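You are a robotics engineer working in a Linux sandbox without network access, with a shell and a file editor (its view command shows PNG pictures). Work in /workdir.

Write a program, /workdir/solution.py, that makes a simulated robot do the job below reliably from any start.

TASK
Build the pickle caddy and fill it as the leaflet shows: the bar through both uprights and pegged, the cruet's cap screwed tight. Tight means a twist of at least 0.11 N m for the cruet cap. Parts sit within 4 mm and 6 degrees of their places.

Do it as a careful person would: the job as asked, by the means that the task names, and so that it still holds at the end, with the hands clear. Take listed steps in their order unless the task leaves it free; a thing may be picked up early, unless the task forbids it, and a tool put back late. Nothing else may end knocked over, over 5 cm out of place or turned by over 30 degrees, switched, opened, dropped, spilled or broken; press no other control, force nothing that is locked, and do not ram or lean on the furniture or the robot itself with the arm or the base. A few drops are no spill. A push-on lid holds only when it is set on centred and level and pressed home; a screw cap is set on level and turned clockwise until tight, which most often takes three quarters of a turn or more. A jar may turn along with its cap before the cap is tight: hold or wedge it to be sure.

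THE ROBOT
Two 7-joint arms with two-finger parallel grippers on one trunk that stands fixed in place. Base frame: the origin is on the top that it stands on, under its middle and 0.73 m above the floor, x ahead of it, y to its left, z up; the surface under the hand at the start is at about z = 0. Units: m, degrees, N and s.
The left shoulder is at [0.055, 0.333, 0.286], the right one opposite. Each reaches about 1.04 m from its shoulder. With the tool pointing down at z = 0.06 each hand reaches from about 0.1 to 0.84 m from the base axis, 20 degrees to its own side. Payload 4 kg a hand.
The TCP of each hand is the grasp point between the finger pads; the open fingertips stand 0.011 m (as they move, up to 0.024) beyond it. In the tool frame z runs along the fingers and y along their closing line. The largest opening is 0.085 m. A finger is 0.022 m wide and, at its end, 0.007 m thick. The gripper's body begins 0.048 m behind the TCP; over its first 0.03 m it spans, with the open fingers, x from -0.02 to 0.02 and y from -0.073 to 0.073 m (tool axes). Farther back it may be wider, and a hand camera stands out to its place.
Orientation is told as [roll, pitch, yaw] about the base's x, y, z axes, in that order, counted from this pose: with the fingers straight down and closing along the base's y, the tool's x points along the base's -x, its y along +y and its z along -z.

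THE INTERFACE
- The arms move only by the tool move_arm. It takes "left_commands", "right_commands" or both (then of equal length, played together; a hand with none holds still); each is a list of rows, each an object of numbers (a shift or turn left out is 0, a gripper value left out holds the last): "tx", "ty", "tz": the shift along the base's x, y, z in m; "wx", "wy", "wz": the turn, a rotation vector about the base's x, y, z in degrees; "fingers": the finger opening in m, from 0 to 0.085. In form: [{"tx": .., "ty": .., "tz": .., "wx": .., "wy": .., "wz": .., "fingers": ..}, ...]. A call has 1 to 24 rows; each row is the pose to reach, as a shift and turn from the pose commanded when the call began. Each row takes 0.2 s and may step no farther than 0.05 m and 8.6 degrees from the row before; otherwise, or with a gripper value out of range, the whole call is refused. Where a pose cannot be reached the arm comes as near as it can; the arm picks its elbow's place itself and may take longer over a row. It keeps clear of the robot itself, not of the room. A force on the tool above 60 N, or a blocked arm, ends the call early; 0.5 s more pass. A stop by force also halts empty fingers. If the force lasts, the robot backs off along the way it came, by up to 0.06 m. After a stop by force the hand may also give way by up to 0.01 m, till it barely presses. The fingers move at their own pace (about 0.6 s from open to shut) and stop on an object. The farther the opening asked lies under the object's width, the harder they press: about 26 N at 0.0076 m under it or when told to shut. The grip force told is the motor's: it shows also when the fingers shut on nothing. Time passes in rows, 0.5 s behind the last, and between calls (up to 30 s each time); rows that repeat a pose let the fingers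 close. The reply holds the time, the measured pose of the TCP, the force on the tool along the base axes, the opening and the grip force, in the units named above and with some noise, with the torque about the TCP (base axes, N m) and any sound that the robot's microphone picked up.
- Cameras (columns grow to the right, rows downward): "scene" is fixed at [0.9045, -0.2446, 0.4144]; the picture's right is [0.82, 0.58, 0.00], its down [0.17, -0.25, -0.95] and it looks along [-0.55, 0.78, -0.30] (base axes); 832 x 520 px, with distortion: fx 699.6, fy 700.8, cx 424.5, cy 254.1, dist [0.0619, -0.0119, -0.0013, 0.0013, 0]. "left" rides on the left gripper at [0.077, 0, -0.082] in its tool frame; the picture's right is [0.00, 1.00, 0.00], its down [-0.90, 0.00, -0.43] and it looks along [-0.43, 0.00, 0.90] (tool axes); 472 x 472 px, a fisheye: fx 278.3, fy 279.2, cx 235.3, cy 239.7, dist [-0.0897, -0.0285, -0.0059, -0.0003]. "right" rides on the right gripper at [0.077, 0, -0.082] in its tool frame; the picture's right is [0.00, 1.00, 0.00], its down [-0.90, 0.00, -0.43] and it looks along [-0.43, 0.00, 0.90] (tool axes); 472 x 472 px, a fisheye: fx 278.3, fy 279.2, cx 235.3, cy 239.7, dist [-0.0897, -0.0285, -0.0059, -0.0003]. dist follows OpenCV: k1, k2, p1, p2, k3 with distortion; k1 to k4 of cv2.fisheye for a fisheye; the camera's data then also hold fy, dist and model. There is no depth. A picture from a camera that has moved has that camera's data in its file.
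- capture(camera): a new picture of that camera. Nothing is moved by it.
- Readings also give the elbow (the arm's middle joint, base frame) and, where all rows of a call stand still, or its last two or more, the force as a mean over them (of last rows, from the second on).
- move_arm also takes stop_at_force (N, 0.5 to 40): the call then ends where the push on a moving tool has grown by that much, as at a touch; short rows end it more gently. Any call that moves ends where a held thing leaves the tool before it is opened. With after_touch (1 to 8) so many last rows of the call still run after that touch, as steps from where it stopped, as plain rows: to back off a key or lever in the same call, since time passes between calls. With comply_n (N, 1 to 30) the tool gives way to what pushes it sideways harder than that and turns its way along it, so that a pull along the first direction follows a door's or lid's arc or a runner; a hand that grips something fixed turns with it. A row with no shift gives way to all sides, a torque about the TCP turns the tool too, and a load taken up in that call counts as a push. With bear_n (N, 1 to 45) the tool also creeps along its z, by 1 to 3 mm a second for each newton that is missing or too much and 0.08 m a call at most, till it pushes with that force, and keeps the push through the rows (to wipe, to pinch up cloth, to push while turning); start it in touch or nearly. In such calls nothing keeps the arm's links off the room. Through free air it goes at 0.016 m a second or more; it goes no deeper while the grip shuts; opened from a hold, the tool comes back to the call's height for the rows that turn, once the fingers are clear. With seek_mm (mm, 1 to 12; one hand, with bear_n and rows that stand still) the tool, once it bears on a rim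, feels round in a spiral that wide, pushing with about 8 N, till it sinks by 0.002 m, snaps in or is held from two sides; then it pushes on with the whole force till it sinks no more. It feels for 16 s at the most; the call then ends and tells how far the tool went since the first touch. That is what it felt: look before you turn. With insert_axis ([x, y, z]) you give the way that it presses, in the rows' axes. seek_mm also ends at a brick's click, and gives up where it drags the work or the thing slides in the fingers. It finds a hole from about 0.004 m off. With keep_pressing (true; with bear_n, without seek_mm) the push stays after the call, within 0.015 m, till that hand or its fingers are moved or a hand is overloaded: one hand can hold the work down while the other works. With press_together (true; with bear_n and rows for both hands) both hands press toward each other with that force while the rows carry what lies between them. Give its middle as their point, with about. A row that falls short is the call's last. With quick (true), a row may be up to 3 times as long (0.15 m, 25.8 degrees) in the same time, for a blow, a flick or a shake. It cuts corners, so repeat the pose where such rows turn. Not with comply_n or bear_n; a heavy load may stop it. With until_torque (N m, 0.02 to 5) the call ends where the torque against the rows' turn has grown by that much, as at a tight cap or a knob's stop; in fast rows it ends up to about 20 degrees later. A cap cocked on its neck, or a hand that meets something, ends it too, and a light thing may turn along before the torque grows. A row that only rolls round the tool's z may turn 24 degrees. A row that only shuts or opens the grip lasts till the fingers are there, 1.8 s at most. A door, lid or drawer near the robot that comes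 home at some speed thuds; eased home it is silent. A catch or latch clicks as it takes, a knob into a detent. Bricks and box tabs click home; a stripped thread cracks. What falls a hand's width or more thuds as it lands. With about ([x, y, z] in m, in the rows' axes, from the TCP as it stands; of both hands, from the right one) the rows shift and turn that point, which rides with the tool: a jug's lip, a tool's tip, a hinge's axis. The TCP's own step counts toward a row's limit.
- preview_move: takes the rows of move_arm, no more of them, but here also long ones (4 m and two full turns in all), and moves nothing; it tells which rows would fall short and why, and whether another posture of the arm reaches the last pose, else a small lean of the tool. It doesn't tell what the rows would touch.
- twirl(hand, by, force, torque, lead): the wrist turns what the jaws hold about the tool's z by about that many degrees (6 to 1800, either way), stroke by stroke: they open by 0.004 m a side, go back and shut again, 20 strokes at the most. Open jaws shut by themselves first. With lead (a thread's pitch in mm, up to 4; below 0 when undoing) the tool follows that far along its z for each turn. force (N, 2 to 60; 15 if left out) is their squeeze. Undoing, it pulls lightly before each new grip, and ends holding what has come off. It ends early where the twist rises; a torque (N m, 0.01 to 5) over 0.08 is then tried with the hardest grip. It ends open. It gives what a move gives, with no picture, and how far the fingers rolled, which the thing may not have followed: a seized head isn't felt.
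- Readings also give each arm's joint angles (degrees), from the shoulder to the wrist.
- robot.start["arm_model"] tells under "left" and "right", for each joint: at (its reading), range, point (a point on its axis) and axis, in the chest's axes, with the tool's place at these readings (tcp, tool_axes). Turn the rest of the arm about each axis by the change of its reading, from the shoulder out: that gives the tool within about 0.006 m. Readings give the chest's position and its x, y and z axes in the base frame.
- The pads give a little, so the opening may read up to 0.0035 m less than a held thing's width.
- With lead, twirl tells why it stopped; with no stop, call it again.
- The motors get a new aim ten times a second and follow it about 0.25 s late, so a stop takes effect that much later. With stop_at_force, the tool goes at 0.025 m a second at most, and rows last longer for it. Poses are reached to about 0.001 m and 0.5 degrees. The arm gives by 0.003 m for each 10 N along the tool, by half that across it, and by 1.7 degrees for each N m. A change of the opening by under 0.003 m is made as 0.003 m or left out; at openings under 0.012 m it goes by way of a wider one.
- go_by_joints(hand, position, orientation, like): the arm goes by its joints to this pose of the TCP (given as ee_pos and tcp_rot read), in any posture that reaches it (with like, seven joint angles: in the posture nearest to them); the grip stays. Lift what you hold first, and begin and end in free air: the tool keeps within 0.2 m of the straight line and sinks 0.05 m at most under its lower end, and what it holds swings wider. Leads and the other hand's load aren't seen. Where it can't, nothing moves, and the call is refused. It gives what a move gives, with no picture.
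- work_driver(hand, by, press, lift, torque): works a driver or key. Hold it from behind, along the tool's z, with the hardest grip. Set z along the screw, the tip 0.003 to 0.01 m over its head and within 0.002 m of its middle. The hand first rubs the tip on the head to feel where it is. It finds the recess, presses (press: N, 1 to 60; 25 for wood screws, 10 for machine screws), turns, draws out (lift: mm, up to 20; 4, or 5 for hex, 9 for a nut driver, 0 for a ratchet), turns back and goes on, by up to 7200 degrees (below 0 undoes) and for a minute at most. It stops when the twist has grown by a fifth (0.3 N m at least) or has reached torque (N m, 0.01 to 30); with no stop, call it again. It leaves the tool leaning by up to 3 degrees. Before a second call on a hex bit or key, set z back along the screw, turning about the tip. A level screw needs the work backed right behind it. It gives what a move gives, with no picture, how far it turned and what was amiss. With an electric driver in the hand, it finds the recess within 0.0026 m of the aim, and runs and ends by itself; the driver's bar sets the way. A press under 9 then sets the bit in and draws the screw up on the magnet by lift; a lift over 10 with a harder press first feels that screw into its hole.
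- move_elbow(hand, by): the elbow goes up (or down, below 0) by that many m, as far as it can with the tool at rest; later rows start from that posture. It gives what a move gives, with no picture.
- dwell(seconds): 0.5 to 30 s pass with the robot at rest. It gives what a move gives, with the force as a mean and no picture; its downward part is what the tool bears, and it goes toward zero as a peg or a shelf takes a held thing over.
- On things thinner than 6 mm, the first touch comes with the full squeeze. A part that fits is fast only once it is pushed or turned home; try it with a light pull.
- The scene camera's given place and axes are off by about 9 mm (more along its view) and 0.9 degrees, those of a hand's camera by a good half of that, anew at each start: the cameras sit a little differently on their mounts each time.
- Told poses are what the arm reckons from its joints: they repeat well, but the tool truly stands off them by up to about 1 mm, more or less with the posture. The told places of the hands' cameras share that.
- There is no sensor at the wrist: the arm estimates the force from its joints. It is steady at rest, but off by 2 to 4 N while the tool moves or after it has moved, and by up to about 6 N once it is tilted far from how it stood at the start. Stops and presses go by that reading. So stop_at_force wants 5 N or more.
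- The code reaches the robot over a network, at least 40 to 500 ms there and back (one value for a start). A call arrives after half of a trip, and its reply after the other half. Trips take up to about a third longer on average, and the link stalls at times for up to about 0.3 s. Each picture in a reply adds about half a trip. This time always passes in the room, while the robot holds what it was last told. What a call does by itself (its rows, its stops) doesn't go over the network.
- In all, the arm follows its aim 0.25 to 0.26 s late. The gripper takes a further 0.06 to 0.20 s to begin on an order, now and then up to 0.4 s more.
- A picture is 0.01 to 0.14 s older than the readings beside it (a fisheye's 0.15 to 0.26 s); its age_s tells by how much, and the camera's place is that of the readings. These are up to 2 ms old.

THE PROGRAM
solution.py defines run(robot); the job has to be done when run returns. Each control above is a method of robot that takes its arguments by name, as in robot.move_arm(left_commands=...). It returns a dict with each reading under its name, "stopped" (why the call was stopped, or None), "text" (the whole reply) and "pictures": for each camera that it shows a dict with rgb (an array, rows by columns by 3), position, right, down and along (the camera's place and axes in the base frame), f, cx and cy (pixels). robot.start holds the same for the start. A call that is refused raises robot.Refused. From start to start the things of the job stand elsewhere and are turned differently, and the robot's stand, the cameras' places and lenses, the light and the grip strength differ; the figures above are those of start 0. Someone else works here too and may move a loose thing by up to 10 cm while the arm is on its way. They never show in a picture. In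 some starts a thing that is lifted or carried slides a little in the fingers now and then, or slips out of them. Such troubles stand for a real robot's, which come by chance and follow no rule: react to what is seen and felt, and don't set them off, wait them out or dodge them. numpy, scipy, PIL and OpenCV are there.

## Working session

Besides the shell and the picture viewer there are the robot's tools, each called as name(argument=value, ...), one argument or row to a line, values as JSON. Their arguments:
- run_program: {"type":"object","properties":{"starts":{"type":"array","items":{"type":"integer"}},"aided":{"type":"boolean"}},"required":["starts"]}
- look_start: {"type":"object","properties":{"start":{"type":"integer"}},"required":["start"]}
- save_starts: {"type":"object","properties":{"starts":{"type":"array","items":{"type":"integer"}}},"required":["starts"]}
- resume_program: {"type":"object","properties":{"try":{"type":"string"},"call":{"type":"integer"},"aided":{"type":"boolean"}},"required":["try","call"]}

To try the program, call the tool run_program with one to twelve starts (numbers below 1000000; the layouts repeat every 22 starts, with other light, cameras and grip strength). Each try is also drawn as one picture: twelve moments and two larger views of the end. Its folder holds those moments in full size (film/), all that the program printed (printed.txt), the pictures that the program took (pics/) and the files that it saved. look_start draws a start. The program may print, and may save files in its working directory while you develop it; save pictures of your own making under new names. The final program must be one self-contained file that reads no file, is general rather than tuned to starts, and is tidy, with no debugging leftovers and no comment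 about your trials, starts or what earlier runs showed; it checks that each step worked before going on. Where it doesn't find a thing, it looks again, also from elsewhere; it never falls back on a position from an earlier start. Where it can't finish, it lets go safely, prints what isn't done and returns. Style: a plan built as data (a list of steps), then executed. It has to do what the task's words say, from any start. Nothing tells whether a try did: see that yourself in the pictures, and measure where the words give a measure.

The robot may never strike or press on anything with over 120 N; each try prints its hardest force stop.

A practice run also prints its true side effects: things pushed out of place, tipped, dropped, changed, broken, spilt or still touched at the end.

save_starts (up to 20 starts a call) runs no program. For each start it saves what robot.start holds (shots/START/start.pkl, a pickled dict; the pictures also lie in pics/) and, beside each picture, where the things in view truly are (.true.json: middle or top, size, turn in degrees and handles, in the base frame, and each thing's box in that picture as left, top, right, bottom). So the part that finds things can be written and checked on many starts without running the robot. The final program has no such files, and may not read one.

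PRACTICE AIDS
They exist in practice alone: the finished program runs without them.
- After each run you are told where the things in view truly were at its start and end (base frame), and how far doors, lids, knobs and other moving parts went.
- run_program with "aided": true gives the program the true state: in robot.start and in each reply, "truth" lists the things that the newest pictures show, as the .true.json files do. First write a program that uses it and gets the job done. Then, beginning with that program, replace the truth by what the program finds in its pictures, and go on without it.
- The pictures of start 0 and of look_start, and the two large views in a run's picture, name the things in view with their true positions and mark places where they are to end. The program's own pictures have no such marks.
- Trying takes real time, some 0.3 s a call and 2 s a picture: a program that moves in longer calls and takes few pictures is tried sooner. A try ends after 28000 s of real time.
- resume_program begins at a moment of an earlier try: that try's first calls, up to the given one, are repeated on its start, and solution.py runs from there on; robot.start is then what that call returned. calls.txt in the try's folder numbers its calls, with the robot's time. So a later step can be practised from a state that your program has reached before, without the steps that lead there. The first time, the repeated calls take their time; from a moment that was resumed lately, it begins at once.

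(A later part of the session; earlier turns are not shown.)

```bash
cd /workdir; cat src/20_parts.py src/50_arm.py; cat dev/trace.py; cat lg.sh build.sh
```

```text
# ---------------------------------------------------------------- the parts (sizes in mm)

BOARD_TOP = 12 * MM
WELLS = {"cruet": (-36, 36, 23.7, 6), "shaker": (36, 36, 17.7, 6),
         "white crock": (-36, -35, 28.7, 6), "blue crock": (36, -35, 28.7, 6)}
SLOT_X, PEG_X, WINDOW_Z = 88, 100, 124.5

BASE = Blocks([(-105, 105, -75, 75, 0, 24)],
              [(x - 5.3, x + 5.3, -18.3, 18.3, 6, 30) for x in (-SLOT_X, SLOT_X)], list(WELLS.values()))
UPRIGHT = Blocks([(-5, 5, -28, 28, 18, 146), (-5, 5, -18, 18, 0, 18)],
                 [(-9, 9, -8.5, 8.5, WINDOW_Z - 8.5, WINDOW_Z + 8.5)])
PEG = Blocks([(-3.5, 3.5, -12, 12, 22, 52), (-3.5, 3.5, -3.5, 3.5, 0, 22)])
BAR = Blocks([(-122, 122, -8, 8, -8, 8), (-125, 125, -6.3, 6.3, -6.3, 6.3)],
             [(x - 4.1, x + 4.1, -4.1, 4.1, -12, 12) for x in (-PEG_X, PEG_X)])
CROCK = Lathe([(0, 0), (28, 0), (28, 52), (24.5, 52), (24.5, 30), (0, 30)])
LID = Lathe([(0, 0), (24.5, 0), (24.5, 6), (28, 7.3), (28, 8.5), (14, 12), (7.8, 12), (7.8, 22), (6.2, 26), (0, 26)])
CRUET = Lathe([(0, 0), (23, 0), (23, 50), (14, 60), (10.6, 60), (10.6, 74), (8, 74), (8, 73), (0, 73)])
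CAP = Lathe([(0, 12), (12, 12), (12, 0), (16, 0), (16, 14), (14, 17), (9, 19), (3.5, 20), (2.5, 28), (0, 28)])
SHAKER = Lathe([(0, 0), (17, 0), (17, 49.5), (17.3, 49.5), (17.3, 52.5), (17, 52.5), (17, 78), (13, 78),
                (13, 80), (0, 80)])
TABLE = Blocks([(-3000, 0, -1500, 1500, -30, 0)], outlined=False)
BOARD = Blocks([(-150, 150, -360, 360, 0, 12)])
LEAFLET = Blocks([(-328, 0, -210, 210, -2, 0)])
LEAFLET_SLOPE = 54 * DEG
LEAFLET_STAND = Blocks([(-328, 0, -210, 210, -190, 0)])
COLUMN = Lathe([(0, 0), (50, 0), (50, 330), (0, 330)])
RACKS = {UPRIGHT: Blocks([(-11, 11, -24, 24, 0, 16)], [(-5.5, 5.5, -18.5, 18.5, -9, 30)]),
         PEG: Blocks([(-9, 9, -9, 9, 0, 18)], [(-4, 4, -4, 4, -9, 30)])}

# Spots whose paint tells which way round a part lies: the point, the way it faces, and the paint.
MARKS = {SHAKER: [((x, y, z), facing, paint) for x, y in ((9, 0), (-9, 0), (0, 9), (0, -9), (0, 0))
                  for z, facing, paint in ((80, Z, "red"), (0, -Z, "yellow dark"))],
         BAR: [(x * X + 8 * facing, facing, paint) for x in (-PEG_X, PEG_X)
               for facing, paint in ((Z, "dark"), (-Z, "dark"), (Y, "teak"), (-Y, "teak"))]}


@dataclass(eq=False)
class Thing:
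    """Something in the room, with the pose at which it is believed to be."""
    name: str
    solid: Solid
    paint: str = None
    pose: np.ndarray = None

    @property
    def centre(self):
        return carry(self.pose, self.solid.middle)

    @property
    def skin(self):
        return carry(self.pose, self.solid.skin)

    def distance(self, points):
        return self.solid.distance(local(self.pose, points))

    def at(self, pose):
        return Thing(self.name, self.solid, self.paint, pose)


PARTS = {"base": (BASE, "wood"), "upright 1": (UPRIGHT, "wood"), "upright 2": (UPRIGHT, "wood"),
         "bar": (BAR, "teak"), "shaker": (SHAKER, "yellow red"), "cruet": (CRUET, "brown"),
         "blue crock": (CROCK, "blue red"), "blue lid": (LID, "blue"),
         "white crock": (CROCK, "cream white"), "white lid": (LID, "white"),
         "peg 1": (PEG, "red"), "peg 2": (PEG, "red"), "cap": (CAP, "red")}


# ---------------------------------------------------------------- the hand (tool axes, mm)

CAMERA_PLACE = np.array([77, 0, -82]) * MM


def fingertip(opening):
    """How far the fingertips stand beyond the TCP."""
    return np.sqrt((57 * MM) ** 2 - (opening / 2 - 4.9 * MM) ** 2) - 32.3 * MM


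def hand_boxes(opening):
    """The hand as boxes: first the two pads and the two fingers, then links, body, cameras and wrist."""
    half, tip = opening / 2 / MM, fingertip(opening) / MM
    knuckle_y, knuckle_z = np.interp(half, (0, 25, 42.5), (63, 69, 69)), np.interp(half, (0, 42.5), (-63, -92))
    one_side = [(-11, 11, half, half + 7, tip - 38, tip), (-11, 11, half + 7, half + 13, tip - 38, tip - 5),
                (-15, 15, half + 1, half + 20, tip - 45, tip - 36), (-15, 15, half + 1, half + 33, tip - 54, tip - 42)]
    for t in (0.17, 0.5, 0.83):
        z = tip - 50 + t * (knuckle_z - tip + 50)
        outer = half + 33 + min(1, t + 0.17) * (knuckle_y - half - 33)
        inner = max(0, half + 1 - (t + 0.17) * half * 1.1)
        one_side.append((-19, 19, inner, max(outer, half + 33), z - 9, z + 9))
    both = [b for x0, x1, y0, y1, z0, z1 in one_side for b in ((x0, x1, y0, y1, z0, z1), (x0, x1, -y1, -y0, z0, z1))]
    return both + [(-17, 17, -30, 30, -100, -48), (-36, 36, -38, 38, -165, -98), (-56, -30, -20, 20, -122, -82),
                   (62, 98, -14, 14, -118, -82), (35, 76, -46, 46, -168, -130), (-44, 44, -44, 44, -250, -165),
                   (-60, 60, -60, 60, -370, -250)]


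# ---------------------------------------------------------------- moving an arm

POINTING_DOWN = np.diag([-1.0, 1.0, -1.0])
WIDE_OPEN = 85 * MM


def tool_axes(yaw, lean=(0, 0, 0)):
    return turn(lean) @ turn(yaw * Z) @ POINTING_DOWN


def backed(tool, distance):
    return shifted(tool, -distance * tool[:3, 2])


def mirrored(pose):
    mirror = np.diag([1, -1, 1, 1])
    return mirror @ pose @ mirror


def gap_between(a, b):
    """The distance and the angle between two poses."""
    return norm(b[:3, 3] - a[:3, 3]), norm(turn_vector(b[:3, :3] @ a[:3, :3].T))


def line(start, end, step=45 * MM, angle=8 * DEG):
    """Poses along the straight way from start (left out) to end."""
    distance, rotation = gap_between(start, end)
    count = max(1, int(np.ceil(max(distance / step, rotation / angle))))
    shift, spin = end[:3, 3] - start[:3, 3], turn_vector(end[:3, :3] @ start[:3, :3].T)
    return [frame(start[:3, 3] + shift * k / count, turn(spin * k / count) @ start[:3, :3])
            for k in range(1, count + 1)]


def rows_through(poses, step=45 * MM, angle=8 * DEG):
    """Evenly paced poses along a chain of poses, the first left out; they halt at its sharp corners."""
    rows, passed = [poses[0]], []
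    for pose in (pose for a, b in zip(poses, poses[1:]) for pose in line(a, b, step / 6, angle / 6)):
        distance, rotation = gap_between(rows[-1], pose)
        chord = unit(pose[:3, 3] - rows[-1][:3, 3])
        cut = max((norm(np.cross(chord, other[:3, 3] - rows[-1][:3, 3])) for other in passed), default=0)
        if distance > step or rotation > angle or cut > 3 * MM:
            rows.append(passed[-1])
            passed = []
        passed.append(pose)
    rows.append(poses[-1])
    paced = []
    for before, row, after in zip(rows, rows[1:], rows[2:]):
        arriving, leaving = row[:3, 3] - before[:3, 3], after[:3, 3] - row[:3, 3]
        sharp = norm(arriving) > 15 * MM and angle_between(arriving, leaving) > 40 * DEG
        paced += [row, row] if sharp else [row]
    return paced + line(rows[-2], rows[-1], 0.4 * step)


class Arm:
    """The readings and the moves of one arm. The right one is told as seen in a mirror, where it is a left one."""

    def __init__(self, robot, side):
        self.robot, self.side = robot, side
        self.signs = np.ones(6) if side == "left" else np.array([1, -1, 1, -1, 1, -1])
        self.note(robot.start)

    def note(self, reply):
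        def read(name):
            return np.array(reply[f"{self.side}_{name}"], float)

        shift, spin = np.split(self.signs, 2)
        rotation = Rotation.from_euler("xyz", spin * read("tcp_rot"), degrees=True).as_matrix()
        self.pose = frame(shift * read("ee_pos"), rotation @ POINTING_DOWN)
        self.force, self.torque = shift * read("wrist_force"), spin * read("torque")
        self.opening, self.stopped = float(read("opening")), reply["stopped"]

    def _commands(self, poses, opening):
        rows = []
        for pose in poses:
            step = np.r_[pose[:3, 3] - self.pose[:3, 3], turn_vector(pose[:3, :3] @ self.pose[:3, :3].T) / DEG]
            rows.append(dict(zip(("tx", "ty", "tz", "wx", "wy", "wz"), map(float, self.signs * step))))
            if opening is not None:
                rows[-1]["fingers"] = float(np.clip(opening, 0, WIDE_OPEN))
        return {f"{self.side}_commands": rows}

    def play(self, poses, opening=None, **options):
        """Plays the poses as rows; tells whether all of them ran."""
        while poses:
            rows, poses = poses[:24], poses[24:]
            self.note(self.robot.move_arm(**self._commands(rows, opening), **options))
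            if self.stopped:
                return False
            if poses:
                poses = line(self.pose, poses[0]) + poses[1:]
        return True

    def move(self, pose, step=45 * MM, opening=None, **options):
        return self.play(line(self.pose, pose, step), opening, **options)

    def set_opening(self, opening):
        self.play([self.pose], opening)

    def take_posture(self, pose, joints):
        """Goes to the pose by the joints, in the posture nearest to these angles."""
        angles = Rotation.from_matrix(pose[:3, :3] @ POINTING_DOWN).as_euler("xyz", degrees=True)
        position, orientation = np.split(self.signs * np.r_[pose[:3, 3], angles], 2)
        self.note(self.robot.go_by_joints(hand=self.side, position=position.tolist(), orientation=orientation.tolist(),
                                          like=joints))

    def raise_elbow(self):
        self.note(self.robot.move_elbow(hand=self.side, by=0.1))

    def rest(self, seconds=0.5):
        self.note(self.robot.dwell(seconds=seconds))


# ---- dev only: tracing
import pickle as _pk, time as _tm, traceback as _tb, os as _os
_TN={'caddy base':'base','white pickle crock':'white crock','blue pickle crock':'blue crock','soy cruet':'cruet','chilli shaker':'shaker','caddy upright':'upright','locking peg':'peg','carrying bar':'bar','white crock lid':'white lid','blue crock lid':'blue lid','cruet cap':'cap'}
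def _r(v,k=1000,n=1): return '('+' '.join('%.*f'%(n,x*k) for x in v)+')'
class Rec:
    def __init__(s,robot):
        s.r=robot; s.start=robot.start; s.Refused=robot.Refused; s.f=open('log.txt','a'); s.p=open('calls.pkl','ab'); s.n=0; s.truth=[]; s.t=robot.start['t']; s.w=None; s.o=open('states.pkl','ab')
        _pk.dump(('start',{},robot.start),s.p)
    def say(s,*a): print(*a,file=s.f,flush=True)
    def __getattr__(s,name):
        def call(**kw):
            s.n+=1
            try: r=getattr(s.r,name)(**kw)
            except s.Refused as e:
                s.say('#%d'%s.n,name,'REFUSED',e); _pk.dump((name,kw,str(e)),s.p); raise
            _pk.dump((name,kw,r),s.p); s.p.flush()
            if name=='capture':
                s.truth=r.get('truth') or []
                _pk.dump((s.n,_state(s.w)),s.o); s.o.flush()
            opt=' '.join('%s=%s'%(k[:6],np.round(v,3).tolist()) for k,v in kw.items() if not k.endswith('commands') and not isinstance(v,str) and k!='insert_axis')
            rows=kw.get('left_commands') or kw.get('right_commands') or []
            extra=[l for l in r['text'].split('\n') if l.strip() and not l.startswith(('left_','right_','t:','chest','left joints','right joints'))]
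            if 'left_ee_pos' in r:
                s.t=r['t']; h='right' if 'right_commands' in kw else 'left'; extra=[l for l in extra if not l.startswith('stops so')]
                s.say('  #%d'%s.n,name[:4]+' R'*(h=='right'),len(rows),opt,'t%.0f'%r['t'],_r(r[h+'_ee_pos']),_r(r[h+'_tcp_rot'],1),'F'+_r(r[h+'_wrist_force'],1),'T'+_r(r[h+'_torque'],1,2),'op%.1f'%(r[h+'_opening']*1000),_r(r[h+'_joint angles'],1,0),extra or '')
            else: s.say('  #%d'%s.n,name[:4])
            return r
        return call
    def vs(s,t):
        if t.pose is None: return t.name+' none'
        out='%s %s T%.1f'%(t.name,_r(t.centre),tilt_of(t.pose)/DEG)
        c=[x for x in s.truth if _TN.get(x['name'])==t.name.rstrip(' 12')]
        if c:
            x=min(c,key=lambda x:norm(t.centre-x['centre']))
            out+=' err%s trueT%d'%(_r(t.centre-x['centre']),x['tilt'])
            if not t.solid.round: out+=' yawerr%.1f'%(wrap(2*(heading(t.pose[:3,0])-x['yaw']*DEG))/2/DEG)
        return out
def _state(w):
    return dict(things={k:(t.name,t.pose) for k,t in w.things.items()},seats=w.seats,mount=w.mount.offset,taken_from=w.taken_from,load=w.load and w.load.name,grip=w.grip and tuple(w.grip.__dict__.values()),in_hand=w.in_hand)
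def _restore(w,st):
    w.helper.arm.note(w.robot.start)
    for k,(n,p) in st['things'].items():
        so,pa=PARTS[n] if n in PARTS else ({'table':TABLE,'column':COLUMN,'board':BOARD,'leaflet':LEAFLET_STAND}.get(n) or RACKS[PARTS[k[8:]][0]],'black')
        w.things[k]=Thing(n,so,pa,np.array(p))
    w.seats={k:np.array(v) for k,v in st['seats'].items()}; w.mount.offset=np.array(st['mount'])
    w.taken_from=st.get('taken_from'); w.as_taken=st['in_hand'] and np.array(st['in_hand'])
    w.load=st['load'] and w.things[st['load']]; w.grip=st['grip'] and Grip(*st['grip']); w.in_hand=None if st['in_hand'] is None else np.array(st['in_hand'])
_SC=[]
_fit=fit
def fit(*a,**k):
    r=_fit(*a,**k); _SC.append(r); return r
def _wrap(name,after=None,before=None):
    meth=hasattr(Worker,name); f=getattr(Worker,name) if meth else globals()[name]
    def g(w,*a,**k):
        R=w.robot; t0=_tm.process_time(); n0=len(_SC)
        if before: R.say(name.upper(),before(w,R,*a))
        r=f(w,*a,**k)
        if after: R.say(name.upper(),after(w,R,r,*a),'sc'+_r(_SC[n0:][-6:],100,0),'cpu%.0f'%(_tm.process_time()-t0))
        return r
    if meth: setattr(Worker,name,g)
    else: globals()[name]=g
_wrap('survey',lambda w,R,r:'\n    '.join(R.vs(t) for t in w.things.values() if t.name in PARTS or t.name in('table','leaflet','board')))
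_wrap('locate',lambda w,R,r,t,v:'%.2f '%r+R.vs(t))
_wrap('take',lambda w,R,r,t,h,v:R.vs(t),lambda w,R,t,h,v:'%s cost%.1f grip%s tilt%.0f roll%.0f>%.0f'%(t.name,h.cost,np.round(h.grip.point).tolist(),180-tilt_of(h.take)/DEG,polar(h.take)[3]/DEG,polar(h.leave)[3]/DEG))
_wrap('see_base',lambda w,R,r,v:R.vs(w.base))
_wrap('see_load',lambda w,R,r,v:'%s slide%.1f '%(r,w.slide*1000)+R.vs(w.load)+' inhand'+_r(w.in_hand[:3,3])+_r(w.in_hand[:3,2],57.3))
_wrap('see_bar',lambda w,R,r,v,l:R.vs(w.things['bar'])+' seat'+_r(w.seats['bar'][:3,3]))
_wrap('find_resting_bar',lambda w,R,r:R.vs(w.things['bar'])+' seat'+_r(w.seats['bar'][:3,3]))
_wrap('insert',lambda w,R,r,s:'height %.1f'%((w.load.pose[2,3]-s.seat(w)[2,3])*1000))
_wrap('is_seated',lambda w,R,r,s,v:str(r)+' '+R.vs(w.things[s.part]))
_wrap('find_base',None,lambda w,R:'')
_wrap('turn_cap',lambda w,R,r,s,a,*b:'twist %.3f angle %.0f '%(r,a/DEG)+str([(x['yaw'],x['centre'][2],x['tilt']) for x in R.truth if x['name'] in('cruet cap','soy cruet')]))
_wrap('enter_window',lambda w,R,r,d,f:'%s tip %.1f'%(r,tip_place(w,d)*1000))
_wrap('slide_bar',lambda w,R,r,d,f:'tip %.1f '%(tip_place(w,d)*1000)+R.vs(w.load))
_wrap('get_help',lambda w,R,r,t,*a:str(r)+' '+R.vs(t))
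_wrap('set_right',None,lambda w,R,t,v,*a:t.name)
_wrap('recover',None,lambda w,R:'')
_wrap('find_strays',None,lambda w,R:str(w.strays))
_carry_out=carry_out
def carry_out(w,step,*a):
    R=w.robot; R.say('==== STEP',step.part,'call',R.n,'t%.0f'%R.t); _pk.dump((('step',step.part,R.n),_state(w)),R.o); R.o.flush()
    ok=_carry_out(w,step,*a); R.say('==== DONE' if ok else '==== FAILED',step.part,'t%.0f'%R.t); return ok
_init=Worker.__init__
def _init2(w,robot): _init(w,robot); robot.w=w
Worker.__init__=_init2
_Tinit=Trouble.__init__
_ROBOT=[]
def _Tinit2(e,m): _Tinit(e,m); _ROBOT and _ROBOT[0].say('!!!! TROUBLE',m)
Trouble.__init__=_Tinit2
_run=run
def _main(robot): _run(robot)
def run(robot):
    robot=Rec(robot); _ROBOT.append(robot)
    try: _main(robot)
    except Exception: robot.say(_tb.format_exc()); print(_tb.format_exc()[-600:])
    if robot.w: _pk.dump((('step','end',robot.n),_state(robot.w)),robot.o); robot.o.flush()
#!/bin/bash
# lg.sh RUN FROMPATTERN NLINES [full]
f=$(ls -d /workdir/runs/$1/log.txt 2>/dev/null || ls -d /workdir/runs/$1*/log.txt | head -1)
grep -m1 -A"$3" -e "$2" "$f" | { if [ -z "$4" ]; then grep -v "dwel\|capt"; else cat; fi; } | sed -E 's/ \(-?[0-9]+( -?[0-9]+){6}\)//; s/-0\.0+([ )])/0\1/g; s/([ (])0\.0+([ )])/\10\2/g' | cut -c1-${W:-190}
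#!/bin/bash
# build.sh [extra files...]: src modules, then extras, into solution.py
cd /workdir; cat src/[0-9]*.py "$@" > solution.py
```

```bash
cd /workdir; ls runs | tail -30; W=200 ./lg.sh 031_start62 "==== STEP peg 1" 90
```

```text
028_start47
028_start51
028_start55
028_start56
028_start57
029_start3
030_start40
030_start41
030_start43
030_start47
030_start56
030_start58
030_start59
030_start60
030_start61
030_start62
030_start63
030_start64
031_start56
031_start62
031_start65
031_start66
031_start67
031_start68
031_start69
031_start70
031_start71
031_start72
031_start73
031_start74
==== STEP peg 1 call 524 t882
FIND_STRAYS set()
  #525 move 4  t890 (414.2 547.1 253.1) (-0.1 0.2 169.9) F(0.8 -0.7 1.1) T(0.23 0.12 -0.03) op25.3 
  #528 move 11  t895 (415.0 546.8 252.4) (0.3 0 -109.9) F(-0.3 0.4 0.4) T(-0.05 -0.15 -0.04) op25.3 
SEE_BASE base (407.7 648.8 24.0) T0.0 err(-0.3 -0.2 0) trueT0 yawerr0.1 sc(93) cpu0
SEE_BAR bar (407.8 647.5 142.0) T0.0 err(-0.2 0.5 0) trueT0 yawerr-0.2 seat(-1.3 -0.1 130.0) sc(76) cpu0
  #531 move 12  t900 (416.8 924.8 132.3) (7.1 16.5 -89.0) F(-0.2 -0.2 -0.3) T(0.07 0.01 0.05) op25.3 
  #534 move 6  t903 (439.5 923.5 132.1) (-16.4 8.2 -131.2) F(0.6 0.1 -0.2) T(0.09 -0.04 0.14) op25.3 
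LOCATE 0.79 peg 1 (429.8 951.7 38.0) T0.3 err(-0.2 -0.3 0) trueT0 yawerr1.0 sc(79 79 12 15) cpu0
TAKE peg 1 cost6.0 grip[0, 0, 45] tilt10 roll-34>-70
  #537 move 6  t907 (430.2 939.8 124.4) (-0.2 9.9 -90.2) F(0.9 -0.4 0.4) T(-0.04 0.08 0.11) op42.2 
  #540 move 1  t910 (430.1 940.5 115.4) (0 10.6 -90.6) F(0.9 0.1 0) T(0.03 0.13 -0.01) op42.2 
  #541 move 9 stop_a=8 t912 (429.2 948.3 75.0) (-0.4 11.0 -91.2) F(-0.6 0 0.5) T(0.02 -0.15 0.13) op41.9 
  #542 move 1  t914 (429.2 948.3 74.9) (-0.4 11.0 -91.3) F(-0.7 -0.1 0.6) T(0.03 -0.15 0.13) op24.0 
TAKE peg 1 (429.7 951.7 38.1) T0.6 err(-0.3 -0.3 0.1) trueT0 yawerr0.0 sc(78 78) cpu0
  #543 move 4  t916 (429.3 949.1 99.2) (-0.4 11.0 -91.2) F(0 0.4 -0.5) T(0.08 -0.03 -0.01) op24.0 
  #544 move 17  t918 (461.8 714.7 212.0) (0 10.5 -88.6) F(0.2 -0.6 -0.5) T(0.11 -0.01 0.16) op16.0 ['heard: thud', 'stopped in row 9 (left hand): the held thing left the tool; the commanded pose is no
!!!! TROUBLE the peg 1 slipped out of the fingers
RECOVER 
  #545 move 3  t920 (461.6 709.0 241.7) (0 10.5 -88.6) F(-0.8 0 0.0) T(0.04 -0.01 0.07) op16.0 
FIND_STRAYS set()
  #546 move 6  t922 (415.0 547.7 253.2) (0.1 0 -90.0) F(-0.1 0.4 -0.4) T(0.08 -0.02 0) op16.0 
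  #549 move 11  t926 (414.5 547.7 252.7) (-0.3 0.3 -170.1) F(0.3 -0.3 -0.5) T(0.11 0.10 -0.08) op16.0 
SEE_BASE base (407.8 648.7 24.0) T0.0 err(-0.2 -0.3 0) trueT0 yawerr0.1 sc(86) cpu0
SEE_BAR bar (408.0 647.7 142.0) T0.0 err(0 0.7 0) trueT0 yawerr-0.2 seat(-1.1 -0.2 130.0) sc(75) cpu0
  #552 move 7  t931 (462.7 717.9 160.0) (0.4 -0.1 169.9) F(-0.1 0.6 0.7) T(-0.06 -0.06 -0.01) op16.0 
  #555 move 14  t936 (462.3 717.8 200.0) (-0.2 0 -90.0) F(0.7 -0.4 0.3) T(0.11 0.14 0.02) op16.0 
LOCATE 0.64 peg 1 (462.4 752.8 39.4) T88.7 err(0.4 -0.2 -0.6) trueT90 yawerr48.8 sc(21 64 19 31 15 16) cpu1
  #558 move 7  t941 (462.8 753.0 178.6) (-0.4 -0.2 -129.8) F(0.9 -0.2 0.4) T(-0.09 0.14 -0.03) op16.0 
  #561 move 9  t945 (473.9 724.6 132.5) (-17.2 -3.8 -169.7) F(0.5 -0.3 0.7) T(0.14 -0.03 0.05) op16.0 
LOCATE 0.68 peg 1 (462.6 753.1 39.6) T89.0 err(0.6 0.1 -0.4) trueT90 yawerr50.2 sc(69 34 29 68 26) cpu0
SET_RIGHT peg 1
GET_HELP False peg 1 (462.6 753.1 39.6) T89.0 err(0.6 0.1 -0.4) trueT90 yawerr50.2 sc() cpu1
GET_HELP False peg 1 (462.6 753.1 39.6) T89.0 err(0.6 0.1 -0.4) trueT90 yawerr50.2 sc() cpu1
!!!! TROUBLE the peg 1 cannot be reached
RECOVER 
  #564 move 3  t966 (477.1 716.1 161.4) (-17.2 -3.8 -169.7) F(0.3 -0.3 -0.1) T(0.09 0.05 0.06) op16.0 
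FIND_STRAYS set()
  #565 move 6  t969 (414.7 548.2 253.4) (0 0.1 -170.0) F(0.8 0 0.4) T(-0.08 0.17 -0.02) op16.0 
  #568 move 11  t973 (414.8 547.8 252.8) (-0.1 -0.2 -90.1) F(0.3 0.1 0) T(0.06 0.11 0.03) op16.0 
SEE_BASE base (407.9 648.6 24.0) T0.0 err(-0.1 -0.4 0) trueT0 yawerr0.1 sc(90) cpu0
SEE_BAR bar (408.1 647.8 142.0) T0.0 err(0.1 0.8 0) trueT0 yawerr-0.2 seat(-0.8 -0.2 130.0) sc(76) cpu0
  #571 move 8  t978 (462.5 753.1 178.2) (0 0.2 -129.9) F(0.5 -0.6 -0.3) T(0.08 0.20 0.01) op16.0 
  #574 move 9  t982 (474.6 724.9 133.6) (-17.7 -4.1 -169.4) F(0.6 0.2 0.3) T(-0.02 0.11 0.13) op16.0 
LOCATE 0.67 peg 1 (462.5 753.0 39.5) T89.3 err(0.5 0 -0.5) trueT90 yawerr60.5 sc(69 31 30 67 26) cpu0
SET_RIGHT peg 1
GET_HELP False peg 1 (462.5 753.0 39.5) T89.3 err(0.5 0 -0.5) trueT90 yawerr60.5 sc() cpu0
GET_HELP False peg 1 (462.5 753.0 39.5) T89.3 err(0.5 0 -0.5) trueT90 yawerr60.5 sc() cpu0
!!!! TROUBLE the peg 1 cannot be reached
RECOVER 
  #577 move 2  t1004 (477.9 716.1 162.0) (-17.7 -4.0 -169.4) F(-0.1 0.5 -0.2) T(-0.03 -0.03 -0.02) op16.0 
FIND_STRAYS set()
  #578 move 6  t1007 (414.5 547.6 253.1) (-0.2 0.2 -170.1) F(0.7 -0.4 0.7) T(0.08 0.11 -0.06) op16.0 
  #581 move 11  t1011 (414.6 547.9 252.8) (0.2 0.1 -89.9) F(0.5 -0.3 -0.2) T(0.09 0.09 -0.02) op16.0 
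SEE_BASE base (407.9 648.6 24.0) T0.0 err(-0.1 -0.4 0) trueT0 yawerr0.1 sc(90) cpu0
SEE_BAR bar (408.1 647.6 142.0) T0.0 err(0.1 0.6 0) trueT0 yawerr-0.1 seat(-1.0 -0.1 130.0) sc(76) cpu0
  #584 move 8  t1016 (462.7 752.9 178.4) (-0.1 -0.3 -130.0) F(1.4 -0.1 -0.1) T(0.01 0.13 0.02) op16.0 
```

```bash
cd /workdir; cat src/10_geometry.py | head -270; cat dev/load.py; cat dev/show.py
```

```text
"""Builds the pickle caddy with the left arm and fills it as its leaflet shows.

The parts are found by fitting their known shapes to pictures of the hand camera. The job is
the list PLAN at the end of this file; each step is planned, carried out and checked in turn.
Lengths are in metres and angles in radians, but for tables that say otherwise.
"""
import functools
import itertools
from dataclasses import dataclass, field, replace

import cv2
import numpy as np
from scipy.spatial.transform import Rotation

MM = 0.001
DEG = np.pi / 180
X, Y, Z = np.eye(3)


class Trouble(Exception):
    """An attempt at a step did not work out."""


# ---------------------------------------------------------------- geometry

def norm(v):
    return np.sqrt(np.einsum("...i,...i", v, v))


def unit(v):
    v = np.asarray(v, float)
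    return v / np.maximum(norm(v)[..., None], 1e-12)


def turn(vector):
    return Rotation.from_rotvec(vector).as_matrix()


def turn_vector(rotation):
    return Rotation.from_matrix(rotation).as_rotvec()


def swing(a, b):
    """The smallest rotation that takes direction a to direction b."""
    axis = np.cross(a, b)
    if norm(axis) < 1e-9:
        axis = np.cross(a, X if abs(a[0]) < 0.9 else Y)
    return turn(unit(axis) * angle_between(a, b))


def angle_between(a, b):
    return np.arctan2(norm(np.cross(a, b)), np.dot(a, b))


def wrap(angle):
    return (angle + np.pi) % (2 * np.pi) - np.pi


def frame(position=(0, 0, 0), rotation=None):
    pose = np.eye(4)
    pose[:3, 3] = position
    if rotation is not None:
        pose[:3, :3] = rotation
    return pose


def inverse(pose):
    return frame(-pose[:3, 3] @ pose[:3, :3], pose[:3, :3].T)


def carry(pose, points):
    """Points given in the pose's axes, told in the outer axes."""
    return points @ pose[:3, :3].T + pose[:3, 3]


def local(pose, points):
    """Points given in the outer axes, told in the pose's axes."""
    return (points - pose[:3, 3]) @ pose[:3, :3]


def shifted(pose, shift):
    return frame(pose[:3, 3] + shift, pose[:3, :3])


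def turned(pose, rotation, about):
    return frame(about + rotation @ (pose[:3, 3] - about), rotation @ pose[:3, :3])


def heading(direction):
    return np.arctan2(direction[1], direction[0])


def level(angle):
    return np.array([np.cos(angle), np.sin(angle), 0.0])


def tilt_of(pose):
    return angle_between(pose[:3, 2], Z)


def spread(low, high, step):
    """Evenly spaced middles of the pieces into which low..high is cut."""
    count = max(1, int(np.ceil((high - low) / step)))
    return low + (np.arange(count) + 0.5) * (high - low) / count


# ---------------------------------------------------------------- solids

class Solid:
    """A shape with a bounding box (low, high), a signed distance, skin points and edges."""
    low = high = skin = None
    round = False

    @property
    def middle(self):
        return (self.low + self.high) / 2

    @property
    def radius(self):
        return norm(self.high - self.low) / 2

    def cuts(self, starts, directions, near, far, depth=0.15 * MM):
        """Which rays pass through the solid between the distances near and far."""
        slopes = np.where(np.abs(directions) < 1e-9, 1e-9, directions)
        a, b = (self.low + depth - starts) / slopes, (self.high - depth - starts) / slopes
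        enter = np.maximum(np.minimum(a, b).max(axis=1), near)
        leave = np.minimum(np.maximum(a, b).min(axis=1), far)
        hit = leave > enter
        if hit.any():
            steps = enter[hit, None] + (leave - enter)[hit, None] * spread(0, 1, 1 / 24)
            points = starts[hit, None] + steps[..., None] * directions[hit, None]
            hit[hit] = self.distance(points).min(axis=1) < -depth
        return hit


class Lathe(Solid):
    """A solid of revolution about z; its profile (radius, height in mm) runs from foot to top."""
    round = True
    CELL, BORDER = 0.25 * MM, 10 * MM

    def __init__(self, profile):
        self.profile = np.array(profile, float) * MM
        radius, height = self.profile.max(axis=0)
        self.low, self.high = np.array([-radius, -radius, 0]), np.array([radius, radius, height])
        runs = np.diff(self.profile, axis=0)
        self.normals = unit(np.c_[runs[:, 1], -runs[:, 0]])
        self.table = self._distance_table(radius, height)
        rings = [a + t * run for a, run in zip(self.profile, runs)
                 for t in np.r_[0, spread(0, 1, 5 * MM / norm(run))]]
        self.skin = np.vstack([self._ring(r, z, 5 * MM)[0] for r, z in rings])

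    def _distance_table(self, radius, height):
        r, z = np.meshgrid(np.arange(0, radius + self.BORDER, self.CELL),
                           np.arange(-self.BORDER, height + self.BORDER, self.CELL), indexing="ij")
        grid = np.stack([r, z], axis=-1)
        nearest, inside = np.full(r.shape, np.inf), np.zeros(r.shape, bool)
        for a, b in zip(self.profile, self.profile[1:]):
            t = np.clip((grid - a) @ (b - a) / ((b - a) @ (b - a)), 0, 1)
            nearest = np.minimum(nearest, norm(grid - a - t[..., None] * (b - a)))
            if a[1] != b[1]:
                crossing = a[0] + (z - a[1]) * (b[0] - a[0]) / (b[1] - a[1])
                inside ^= ((a[1] > z) != (b[1] > z)) & (r < crossing)
        return np.where(inside, -nearest, nearest)

    @staticmethod
    def _ring(r, z, step):
        angles = spread(0, 2 * np.pi, min(step / max(r, MM), 30 * DEG))
        outward = np.c_[np.cos(angles), np.sin(angles), 0 * angles]
        return r * outward + z * Z, outward

    def distance(self, points):
        r = np.hypot(points[..., 0], points[..., 1]) / self.CELL
        z = (points[..., 2] + self.BORDER) / self.CELL
        i, j = np.minimum(r, self.table.shape[0] - 1), np.clip(z, 0, self.table.shape[1] - 1)
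        beyond = np.hypot(r - i, z - j) * self.CELL
        near = self.table[np.rint(i).astype(int), np.rint(j).astype(int)]
        return np.where(beyond > 0, np.maximum(near + 0.7 * beyond, beyond + self.BORDER * 0.9), near)

    def edges(self, eye, step):
        """Points and tangents of the rims and outlines that face the eye."""
        points, tangents = [], []
        for (r, z), before, after in zip(self.profile[1:-1], self.normals, self.normals[1:]):
            if before[0] * after[1] - before[1] * after[0] <= 0:
                continue
            ring, outward = self._ring(r, z, step)
            sight = np.c_[np.sum((eye - ring) * outward, axis=1), eye[2] - ring[:, 2]]
            first, second = sight @ before > 0, sight @ after > 0
            keep = (first | second) if before @ after < 0.6 else (first != second)
            points.append(ring[keep])
            tangents.append(np.cross(Z, outward[keep]))
        for a, b, (out, up) in zip(self.profile, self.profile[1:], self.normals):
            grazing = (a[0] - up * (eye[2] - a[1]) / max(out, 1e-6)) / max(norm(eye[:2]), 1e-6)
            if out < 0.1 or abs(grazing) >= 1:
                continue
            along = a + spread(0, 1, step / norm(b - a))[:, None] * (b - a)
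            for side in (-1, 1):
                outward = level(heading(eye) + side * np.arccos(grazing))
                points.append(along[:, :1] * outward + along[:, 1:] * Z)
                tangents.append(np.tile(unit((b - a)[0] * outward + (b - a)[1] * Z), (len(along), 1)))
        return np.vstack(points), np.vstack(tangents)


def box_distance(points, low, high):
    gap = np.maximum(low - points, points - high)
    return np.sqrt(np.square(np.maximum(gap, 0)).sum(axis=-1)) + np.minimum(gap.max(axis=-1), 0)


class Blocks(Solid):
    """Boxes (x0, x1, y0, y1, z0, z1) less box holes and upright bores (x, y, r, floor), in mm."""

    def __init__(self, boxes, holes=(), bores=(), outlined=True):
        self.boxes = [np.reshape(b, (3, 2)).T * MM for b in boxes]
        self.holes = [np.reshape(b, (3, 2)).T * MM for b in holes]
        self.bores = np.reshape(bores, (-1, 4)) * MM
        self.low = np.min([b[0] for b in self.boxes], axis=0)
        self.high = np.max([b[1] for b in self.boxes], axis=0)
        if outlined:
            self.lines = self._outer_edges()
            self.skin = self._skin()

    def distance(self, points):
        d = np.min([box_distance(points, *b) for b in self.boxes], axis=0)
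        for hole in self.holes:
            d = np.maximum(d, -box_distance(points, *hole))
        for x, y, r, floor in self.bores:
            wall = r - np.hypot(points[..., 0] - x, points[..., 1] - y)
            d = np.maximum(d, np.minimum(wall, points[..., 2] - floor))
        return d

    def _outer_edges(self):
        points, tangents = [], []
        holes = [np.clip(hole, self.low, self.high) for hole in self.holes]
        for box, axis, i, j in itertools.product(self.boxes + holes, range(3), (0, 1), (0, 1)):
            u, v = (axis + 1) % 3, (axis + 2) % 3
            line = np.zeros((len(spread(*box[:, axis], MM)), 3))
            line[:, axis], line[:, u], line[:, v] = spread(*box[:, axis], MM), box[i, u], box[j, v]
            filled = sum(self.distance(line + 0.2 * MM * (a * np.eye(3)[u] + b * np.eye(3)[v])) < 0
                         for a in (-1, 1) for b in (-1, 1))
            points.append(line[filled == 1])
            tangents.append(np.tile(np.eye(3)[axis], (len(points[-1]), 1)))
        for x, y, r, _ in self.bores:
            ring, outward = Lathe._ring(r, self.high[2], MM)
            points.append(ring + (x, y, 0))
            tangents.append(np.cross(Z, outward))
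        return np.vstack(points), np.vstack(tangents)

    def _skin(self):
        step = max(4 * MM, self.radius / 14)
        points = [self.lines[0][::int(step / MM)]]
        for box, axis, side in itertools.product(self.boxes, range(3), (0, 1)):
            ticks = [box[side:side + 1, k] if k == axis else spread(*box[:, k], step) for k in range(3)]
            face = np.array(list(itertools.product(*ticks)))
            points.append(face[np.abs(self.distance(face)) < 1e-6])
        return np.vstack(points)

    def edges(self, eye, step):
        every = max(1, int(round(step / MM)))
        return self.lines[0][every // 2::every], self.lines[1][every // 2::every]


import glob,pickle,sys,json,time,os
sys.path.insert(0,'/workdir/dev')
from v import sheet,grid
exec(''.join(open(f).read() for f in sorted(glob.glob('/workdir/src/[0-9]*.py'))))
def tool_of(r,side='left'):
    return frame(r[side+'_ee_pos'],Rotation.from_euler('xyz',r[side+'_tcp_rot'],degrees=True).as_matrix()@np.diag([-1.,1,-1]))
TN={'caddy base':'base','white pickle crock':'white crock','blue pickle crock':'blue crock','soy cruet':'cruet','chilli shaker':'shaker','caddy upright':'upright','locking peg':'peg','carrying bar':'bar','white crock lid':'white lid','blue crock lid':'blue lid','cruet cap':'cap','pickle caddy leaflet':'leaflet','black board':'board'}
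def truths(lists):
    T={}
    for L in lists:
        for t in L or []:
            if t['name'] in TN: T[(TN[t['name']],round(t['centre'][1],1) if TN[t['name']] in('upright','peg') else 0)]=t
    out={}
    for (n,_),t in sorted(T.items()):
        if n in('upright','peg'): n=n+(' 2' if n+' 1' in out else ' 1')
        out[n]=t
    return out
def true_thing(n,t):
    s,p=PARTS[n]; R=turn(Z*t['yaw']*DEG)
    return Thing(n,s,p,frame(np.array(t['centre'])-R@s.middle,R))
def survey_data(s):
    d=pickle.load(open(glob.glob(f'/workdir/runs/007_start{s}/log.pkl')[0],'rb')); m=Mount()
    V=[View(l['pic'],tool_of(l['read']),l['read']['left_opening'],m) for l in d['log']]
    return V,m,truths([d['start']['truth']]+[l['truth'] for l in d['log']])
SURV=[1,2,3,4,6,7,9,10,11,12,13,17]
def draw(v,things,box=None,scale=4,others=True,focus=None):
    im=cv2.resize(v.rgb,None,fx=scale,fy=scale,interpolation=cv2.INTER_CUBIC)
    for t in things:
        o=Outline(v,t,[x for x in things if x is not t] if others else [])
        if len(o):
            for p,r in zip(v.pixels(carry(t.pose,o.points)),o.rim): cv2.circle(im,tuple(np.rint((p+0.5)*scale-0.5).astype(int)),1,(0,255,0) if r else (0,255,255),-1)
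    if box:
        c=v.pixels(things[0].centre if focus is None else focus)*scale; h=box*scale//2
        im=cv2.copyMakeBorder(im,2*h,2*h,2*h,2*h,0); c=np.clip(c,-h,472*scale+h).astype(int)+2*h
        im=im[c[1]-h:c[1]+h,c[0]-h:c[0]+h]
    return im
def calls(run):
    f=open(sorted(glob.glob(f'/workdir/runs/{run}*/calls.pkl'))[0],'rb'); out=[]
    while True:
        try: out.append(pickle.load(f))
        except Exception: return out
def run_views(run,m=None,cam='left'):
    m=m or Mount(); V={}; last=None
    for i,(n,kw,r) in enumerate(calls(run)):
        if isinstance(r,str): continue
        if 'left_ee_pos' in r: last=r
        if n=='capture' and kw['camera']==cam:
            V[i]=View(r['pictures'][cam],tool_of(last,cam),last[cam+'_opening'],m); V[i].truth=r.get('truth')
    return V,m
def states(run):
    f=open(sorted(glob.glob(f'/workdir/runs/{run}*/states.pkl'))[0],'rb'); out={}
    while True:
        try: k,v=pickle.load(f); out[k]=v
        except EOFError: return out
def things_of(st):
    out={}
    for k,(n,p) in st['things'].items():
        so,pa=PARTS[n] if n in PARTS else ({'table':TABLE,'column':COLUMN,'board':BOARD,'leaflet':LEAFLET_STAND}.get(n) or RACKS[PARTS[k[8:]][0]],'black')
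        out[k]=Thing(n,so,pa,np.array(p))
    return out
class Run:
    def __init__(s,run):
        s.C=calls(run); s.S=states(run); s.m=Mount(); s.caps=[i for i,c in enumerate(s.C) if c[0]=='capture']; s.m.offset=s.S[s.caps[-1]]['mount']
    def view(s,i):
        r=s.C[i][2]; last=s.C[i-1][2]; v=View(r['pictures']['left'],tool_of(last),last['left_opening'],s.m); v.truth=r.get('truth'); return v
    def things(s,i): return things_of(s.S[i])
    def after(s,i): return things_of(s.S[s.caps[min(s.caps.index(i)+1,len(s.caps)-1)]])
    def truth(s,i,t):
        c=[x for x in s.C[i][2].get('truth') or [] if TN.get(x['name'])==t.name.rstrip(' 12')]
        return min(c,key=lambda x:norm(t.centre-x['centre'])) if c else None
"""show.py RUN CALL[,CALL..] [names] [box]: pictures with the believed outlines -> /tmp/a.png"""
from load import *
R=Run(sys.argv[1]); ims=[]; names=sys.argv[3].split(',') if len(sys.argv)>3 and sys.argv[3] else None; box=int(sys.argv[4]) if len(sys.argv)>4 else None
ids=[int(x) for x in sys.argv[2].split(',')]
for i in ids:
    i=min(R.caps,key=lambda c:abs(c-i)); v=R.view(i); T=R.after(i) if os.environ.get('AFTER') else R.things(i)
    ts=[T[n] for n in names if n in T] if names else [t for k,t in T.items() if k in PARTS]
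    sc=max(1,round(470/box)) if box else (2 if len(ids)<2 else 1)
    ims.append(draw(v,ts,box=box,scale=sc))
while len(ims)>3 and len(ims)%3: ims.append(0*ims[0])
cv2.imwrite('/tmp/a.png',np.vstack([np.hstack(ims[k:k+3]) for k in range(0,len(ims),3)])[...,::-1])
```

```bash
cd /workdir/dev; export OMP_NUM_THREADS=1 OPENBLAS_NUM_THREADS=1; AFTER=1 python3 show.py 031_start62 560,563,573 "peg 1" 160; cat t34.py; cat t35.py
```

```text
from load import *
R=Run('030_start56'); T=R.things(266); cap=T['cap']; others=[t for t in T.values() if t is not cap]
seen=cap.at(cap.pose); print(fit(seen,[R.view(266)],at_rest(cap),others),(seen.centre-cap.centre)*1e3)
for side in ('helper','left'):
    H={n:o.at(mirrored(o.pose) if side=='helper' else o.pose) for n,o in T.items()}; th=H['cap']; others=[o for o in H.values() if o is not th]
    axis=th.pose[:3,2]; pose=frame(th.pose[:3,3],swing(Z,axis)@turn(heading(axis)*Z)); rows=[]
    for grip in GRIPS[CAP]:
        for slant in range(-135,136,5):
            if grip.bite(CAP,slant)<=15: continue
            for spin in range(-40,41,5):
                tool=pose@grip.tool(spin,slant); lean=180-tilt_of(tool)/DEG
                if lean>63: continue
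                swept = np.vstack([hand_points(tool, grip.width * MM)]+ [hand_points(backed(tool, share * APPROACH), grip.opening) for share in (0, 0.5, 1)])
                g={o.name:gaps(swept,[o]).min()*1e3 for o in others}; k=min(g,key=g.get)
                span=norm(backed(backed(tool,APPROACH),HAND_LENGTH)[:3,3]-SHOULDER)
                own=th.distance(hand_points(tool,grip.opening)).min()*1e3
                m=min(column_gap(tool)*1e3-8,g[k]-0.9,own-2,(LONGEST_SPAN-span)*1e3)
                rows.append((m,'depth %.1f slant %d spin %d lean %.0f col %.1f %s %.1f own %.1f span %.3f strain %.1f %.1f bite %d'%(grip.depth,slant,spin,lean,column_gap(tool)*1e3,k,g[k],own,span,strain(tool),strain(backed(tool,APPROACH)),grip.bite(CAP,slant))))
    print(side); [print('  %.1f'%m,s) for m,s in sorted(rows,reverse=True)[:12]]
from load import *
R=Run('030_start56'); T=R.things(266); cap=T['cap']
w=Worker.__new__(Worker); w.things=T; w.failed_takes=[]; w.seats={}; w.load=None
extra={'0':[],'1':[Grip((0,0,9),-3,32,FINELY_ROUND,9)]}[sys.argv[1]]
G=GRIPS[CAP]+extra
for r,b in ((85,-20),(95,-20),(98,6),(110,-10),(100,-60),(130,-10)):
    p=SHOULDER*(1,1,0)+r*MM*level(b*DEG); out=[]
    for tilt,h in [(0,0)]+[(133,h) for h in range(0,360,45)]:
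        rot=turn(h*DEG*Z)@turn(tilt*DEG*Y)
        cap.pose=settled(CAP,np.array([rot]),p,[T['table'],T['board']])[0]
        H={n:o.at(mirrored(o.pose)) for n,o in T.items()}; twin=H['cap']; others=[o for o in H.values() if o is not twin]
        a=find_hold(twin,map(mirrored,w.better_rests(cap,HELPER_REACH)),others,G)
        c=None if a else find_hold(cap,w.better_rests(cap),w.others(cap),G)
        out.append('R%.0f'%a.grip.depth if a else 'L%.0f'%c.grip.depth if c else '--')
    print(r,b,np.round(cap.centre*1e3),' '.join('%-4s'%o for o in out),flush=True)
```

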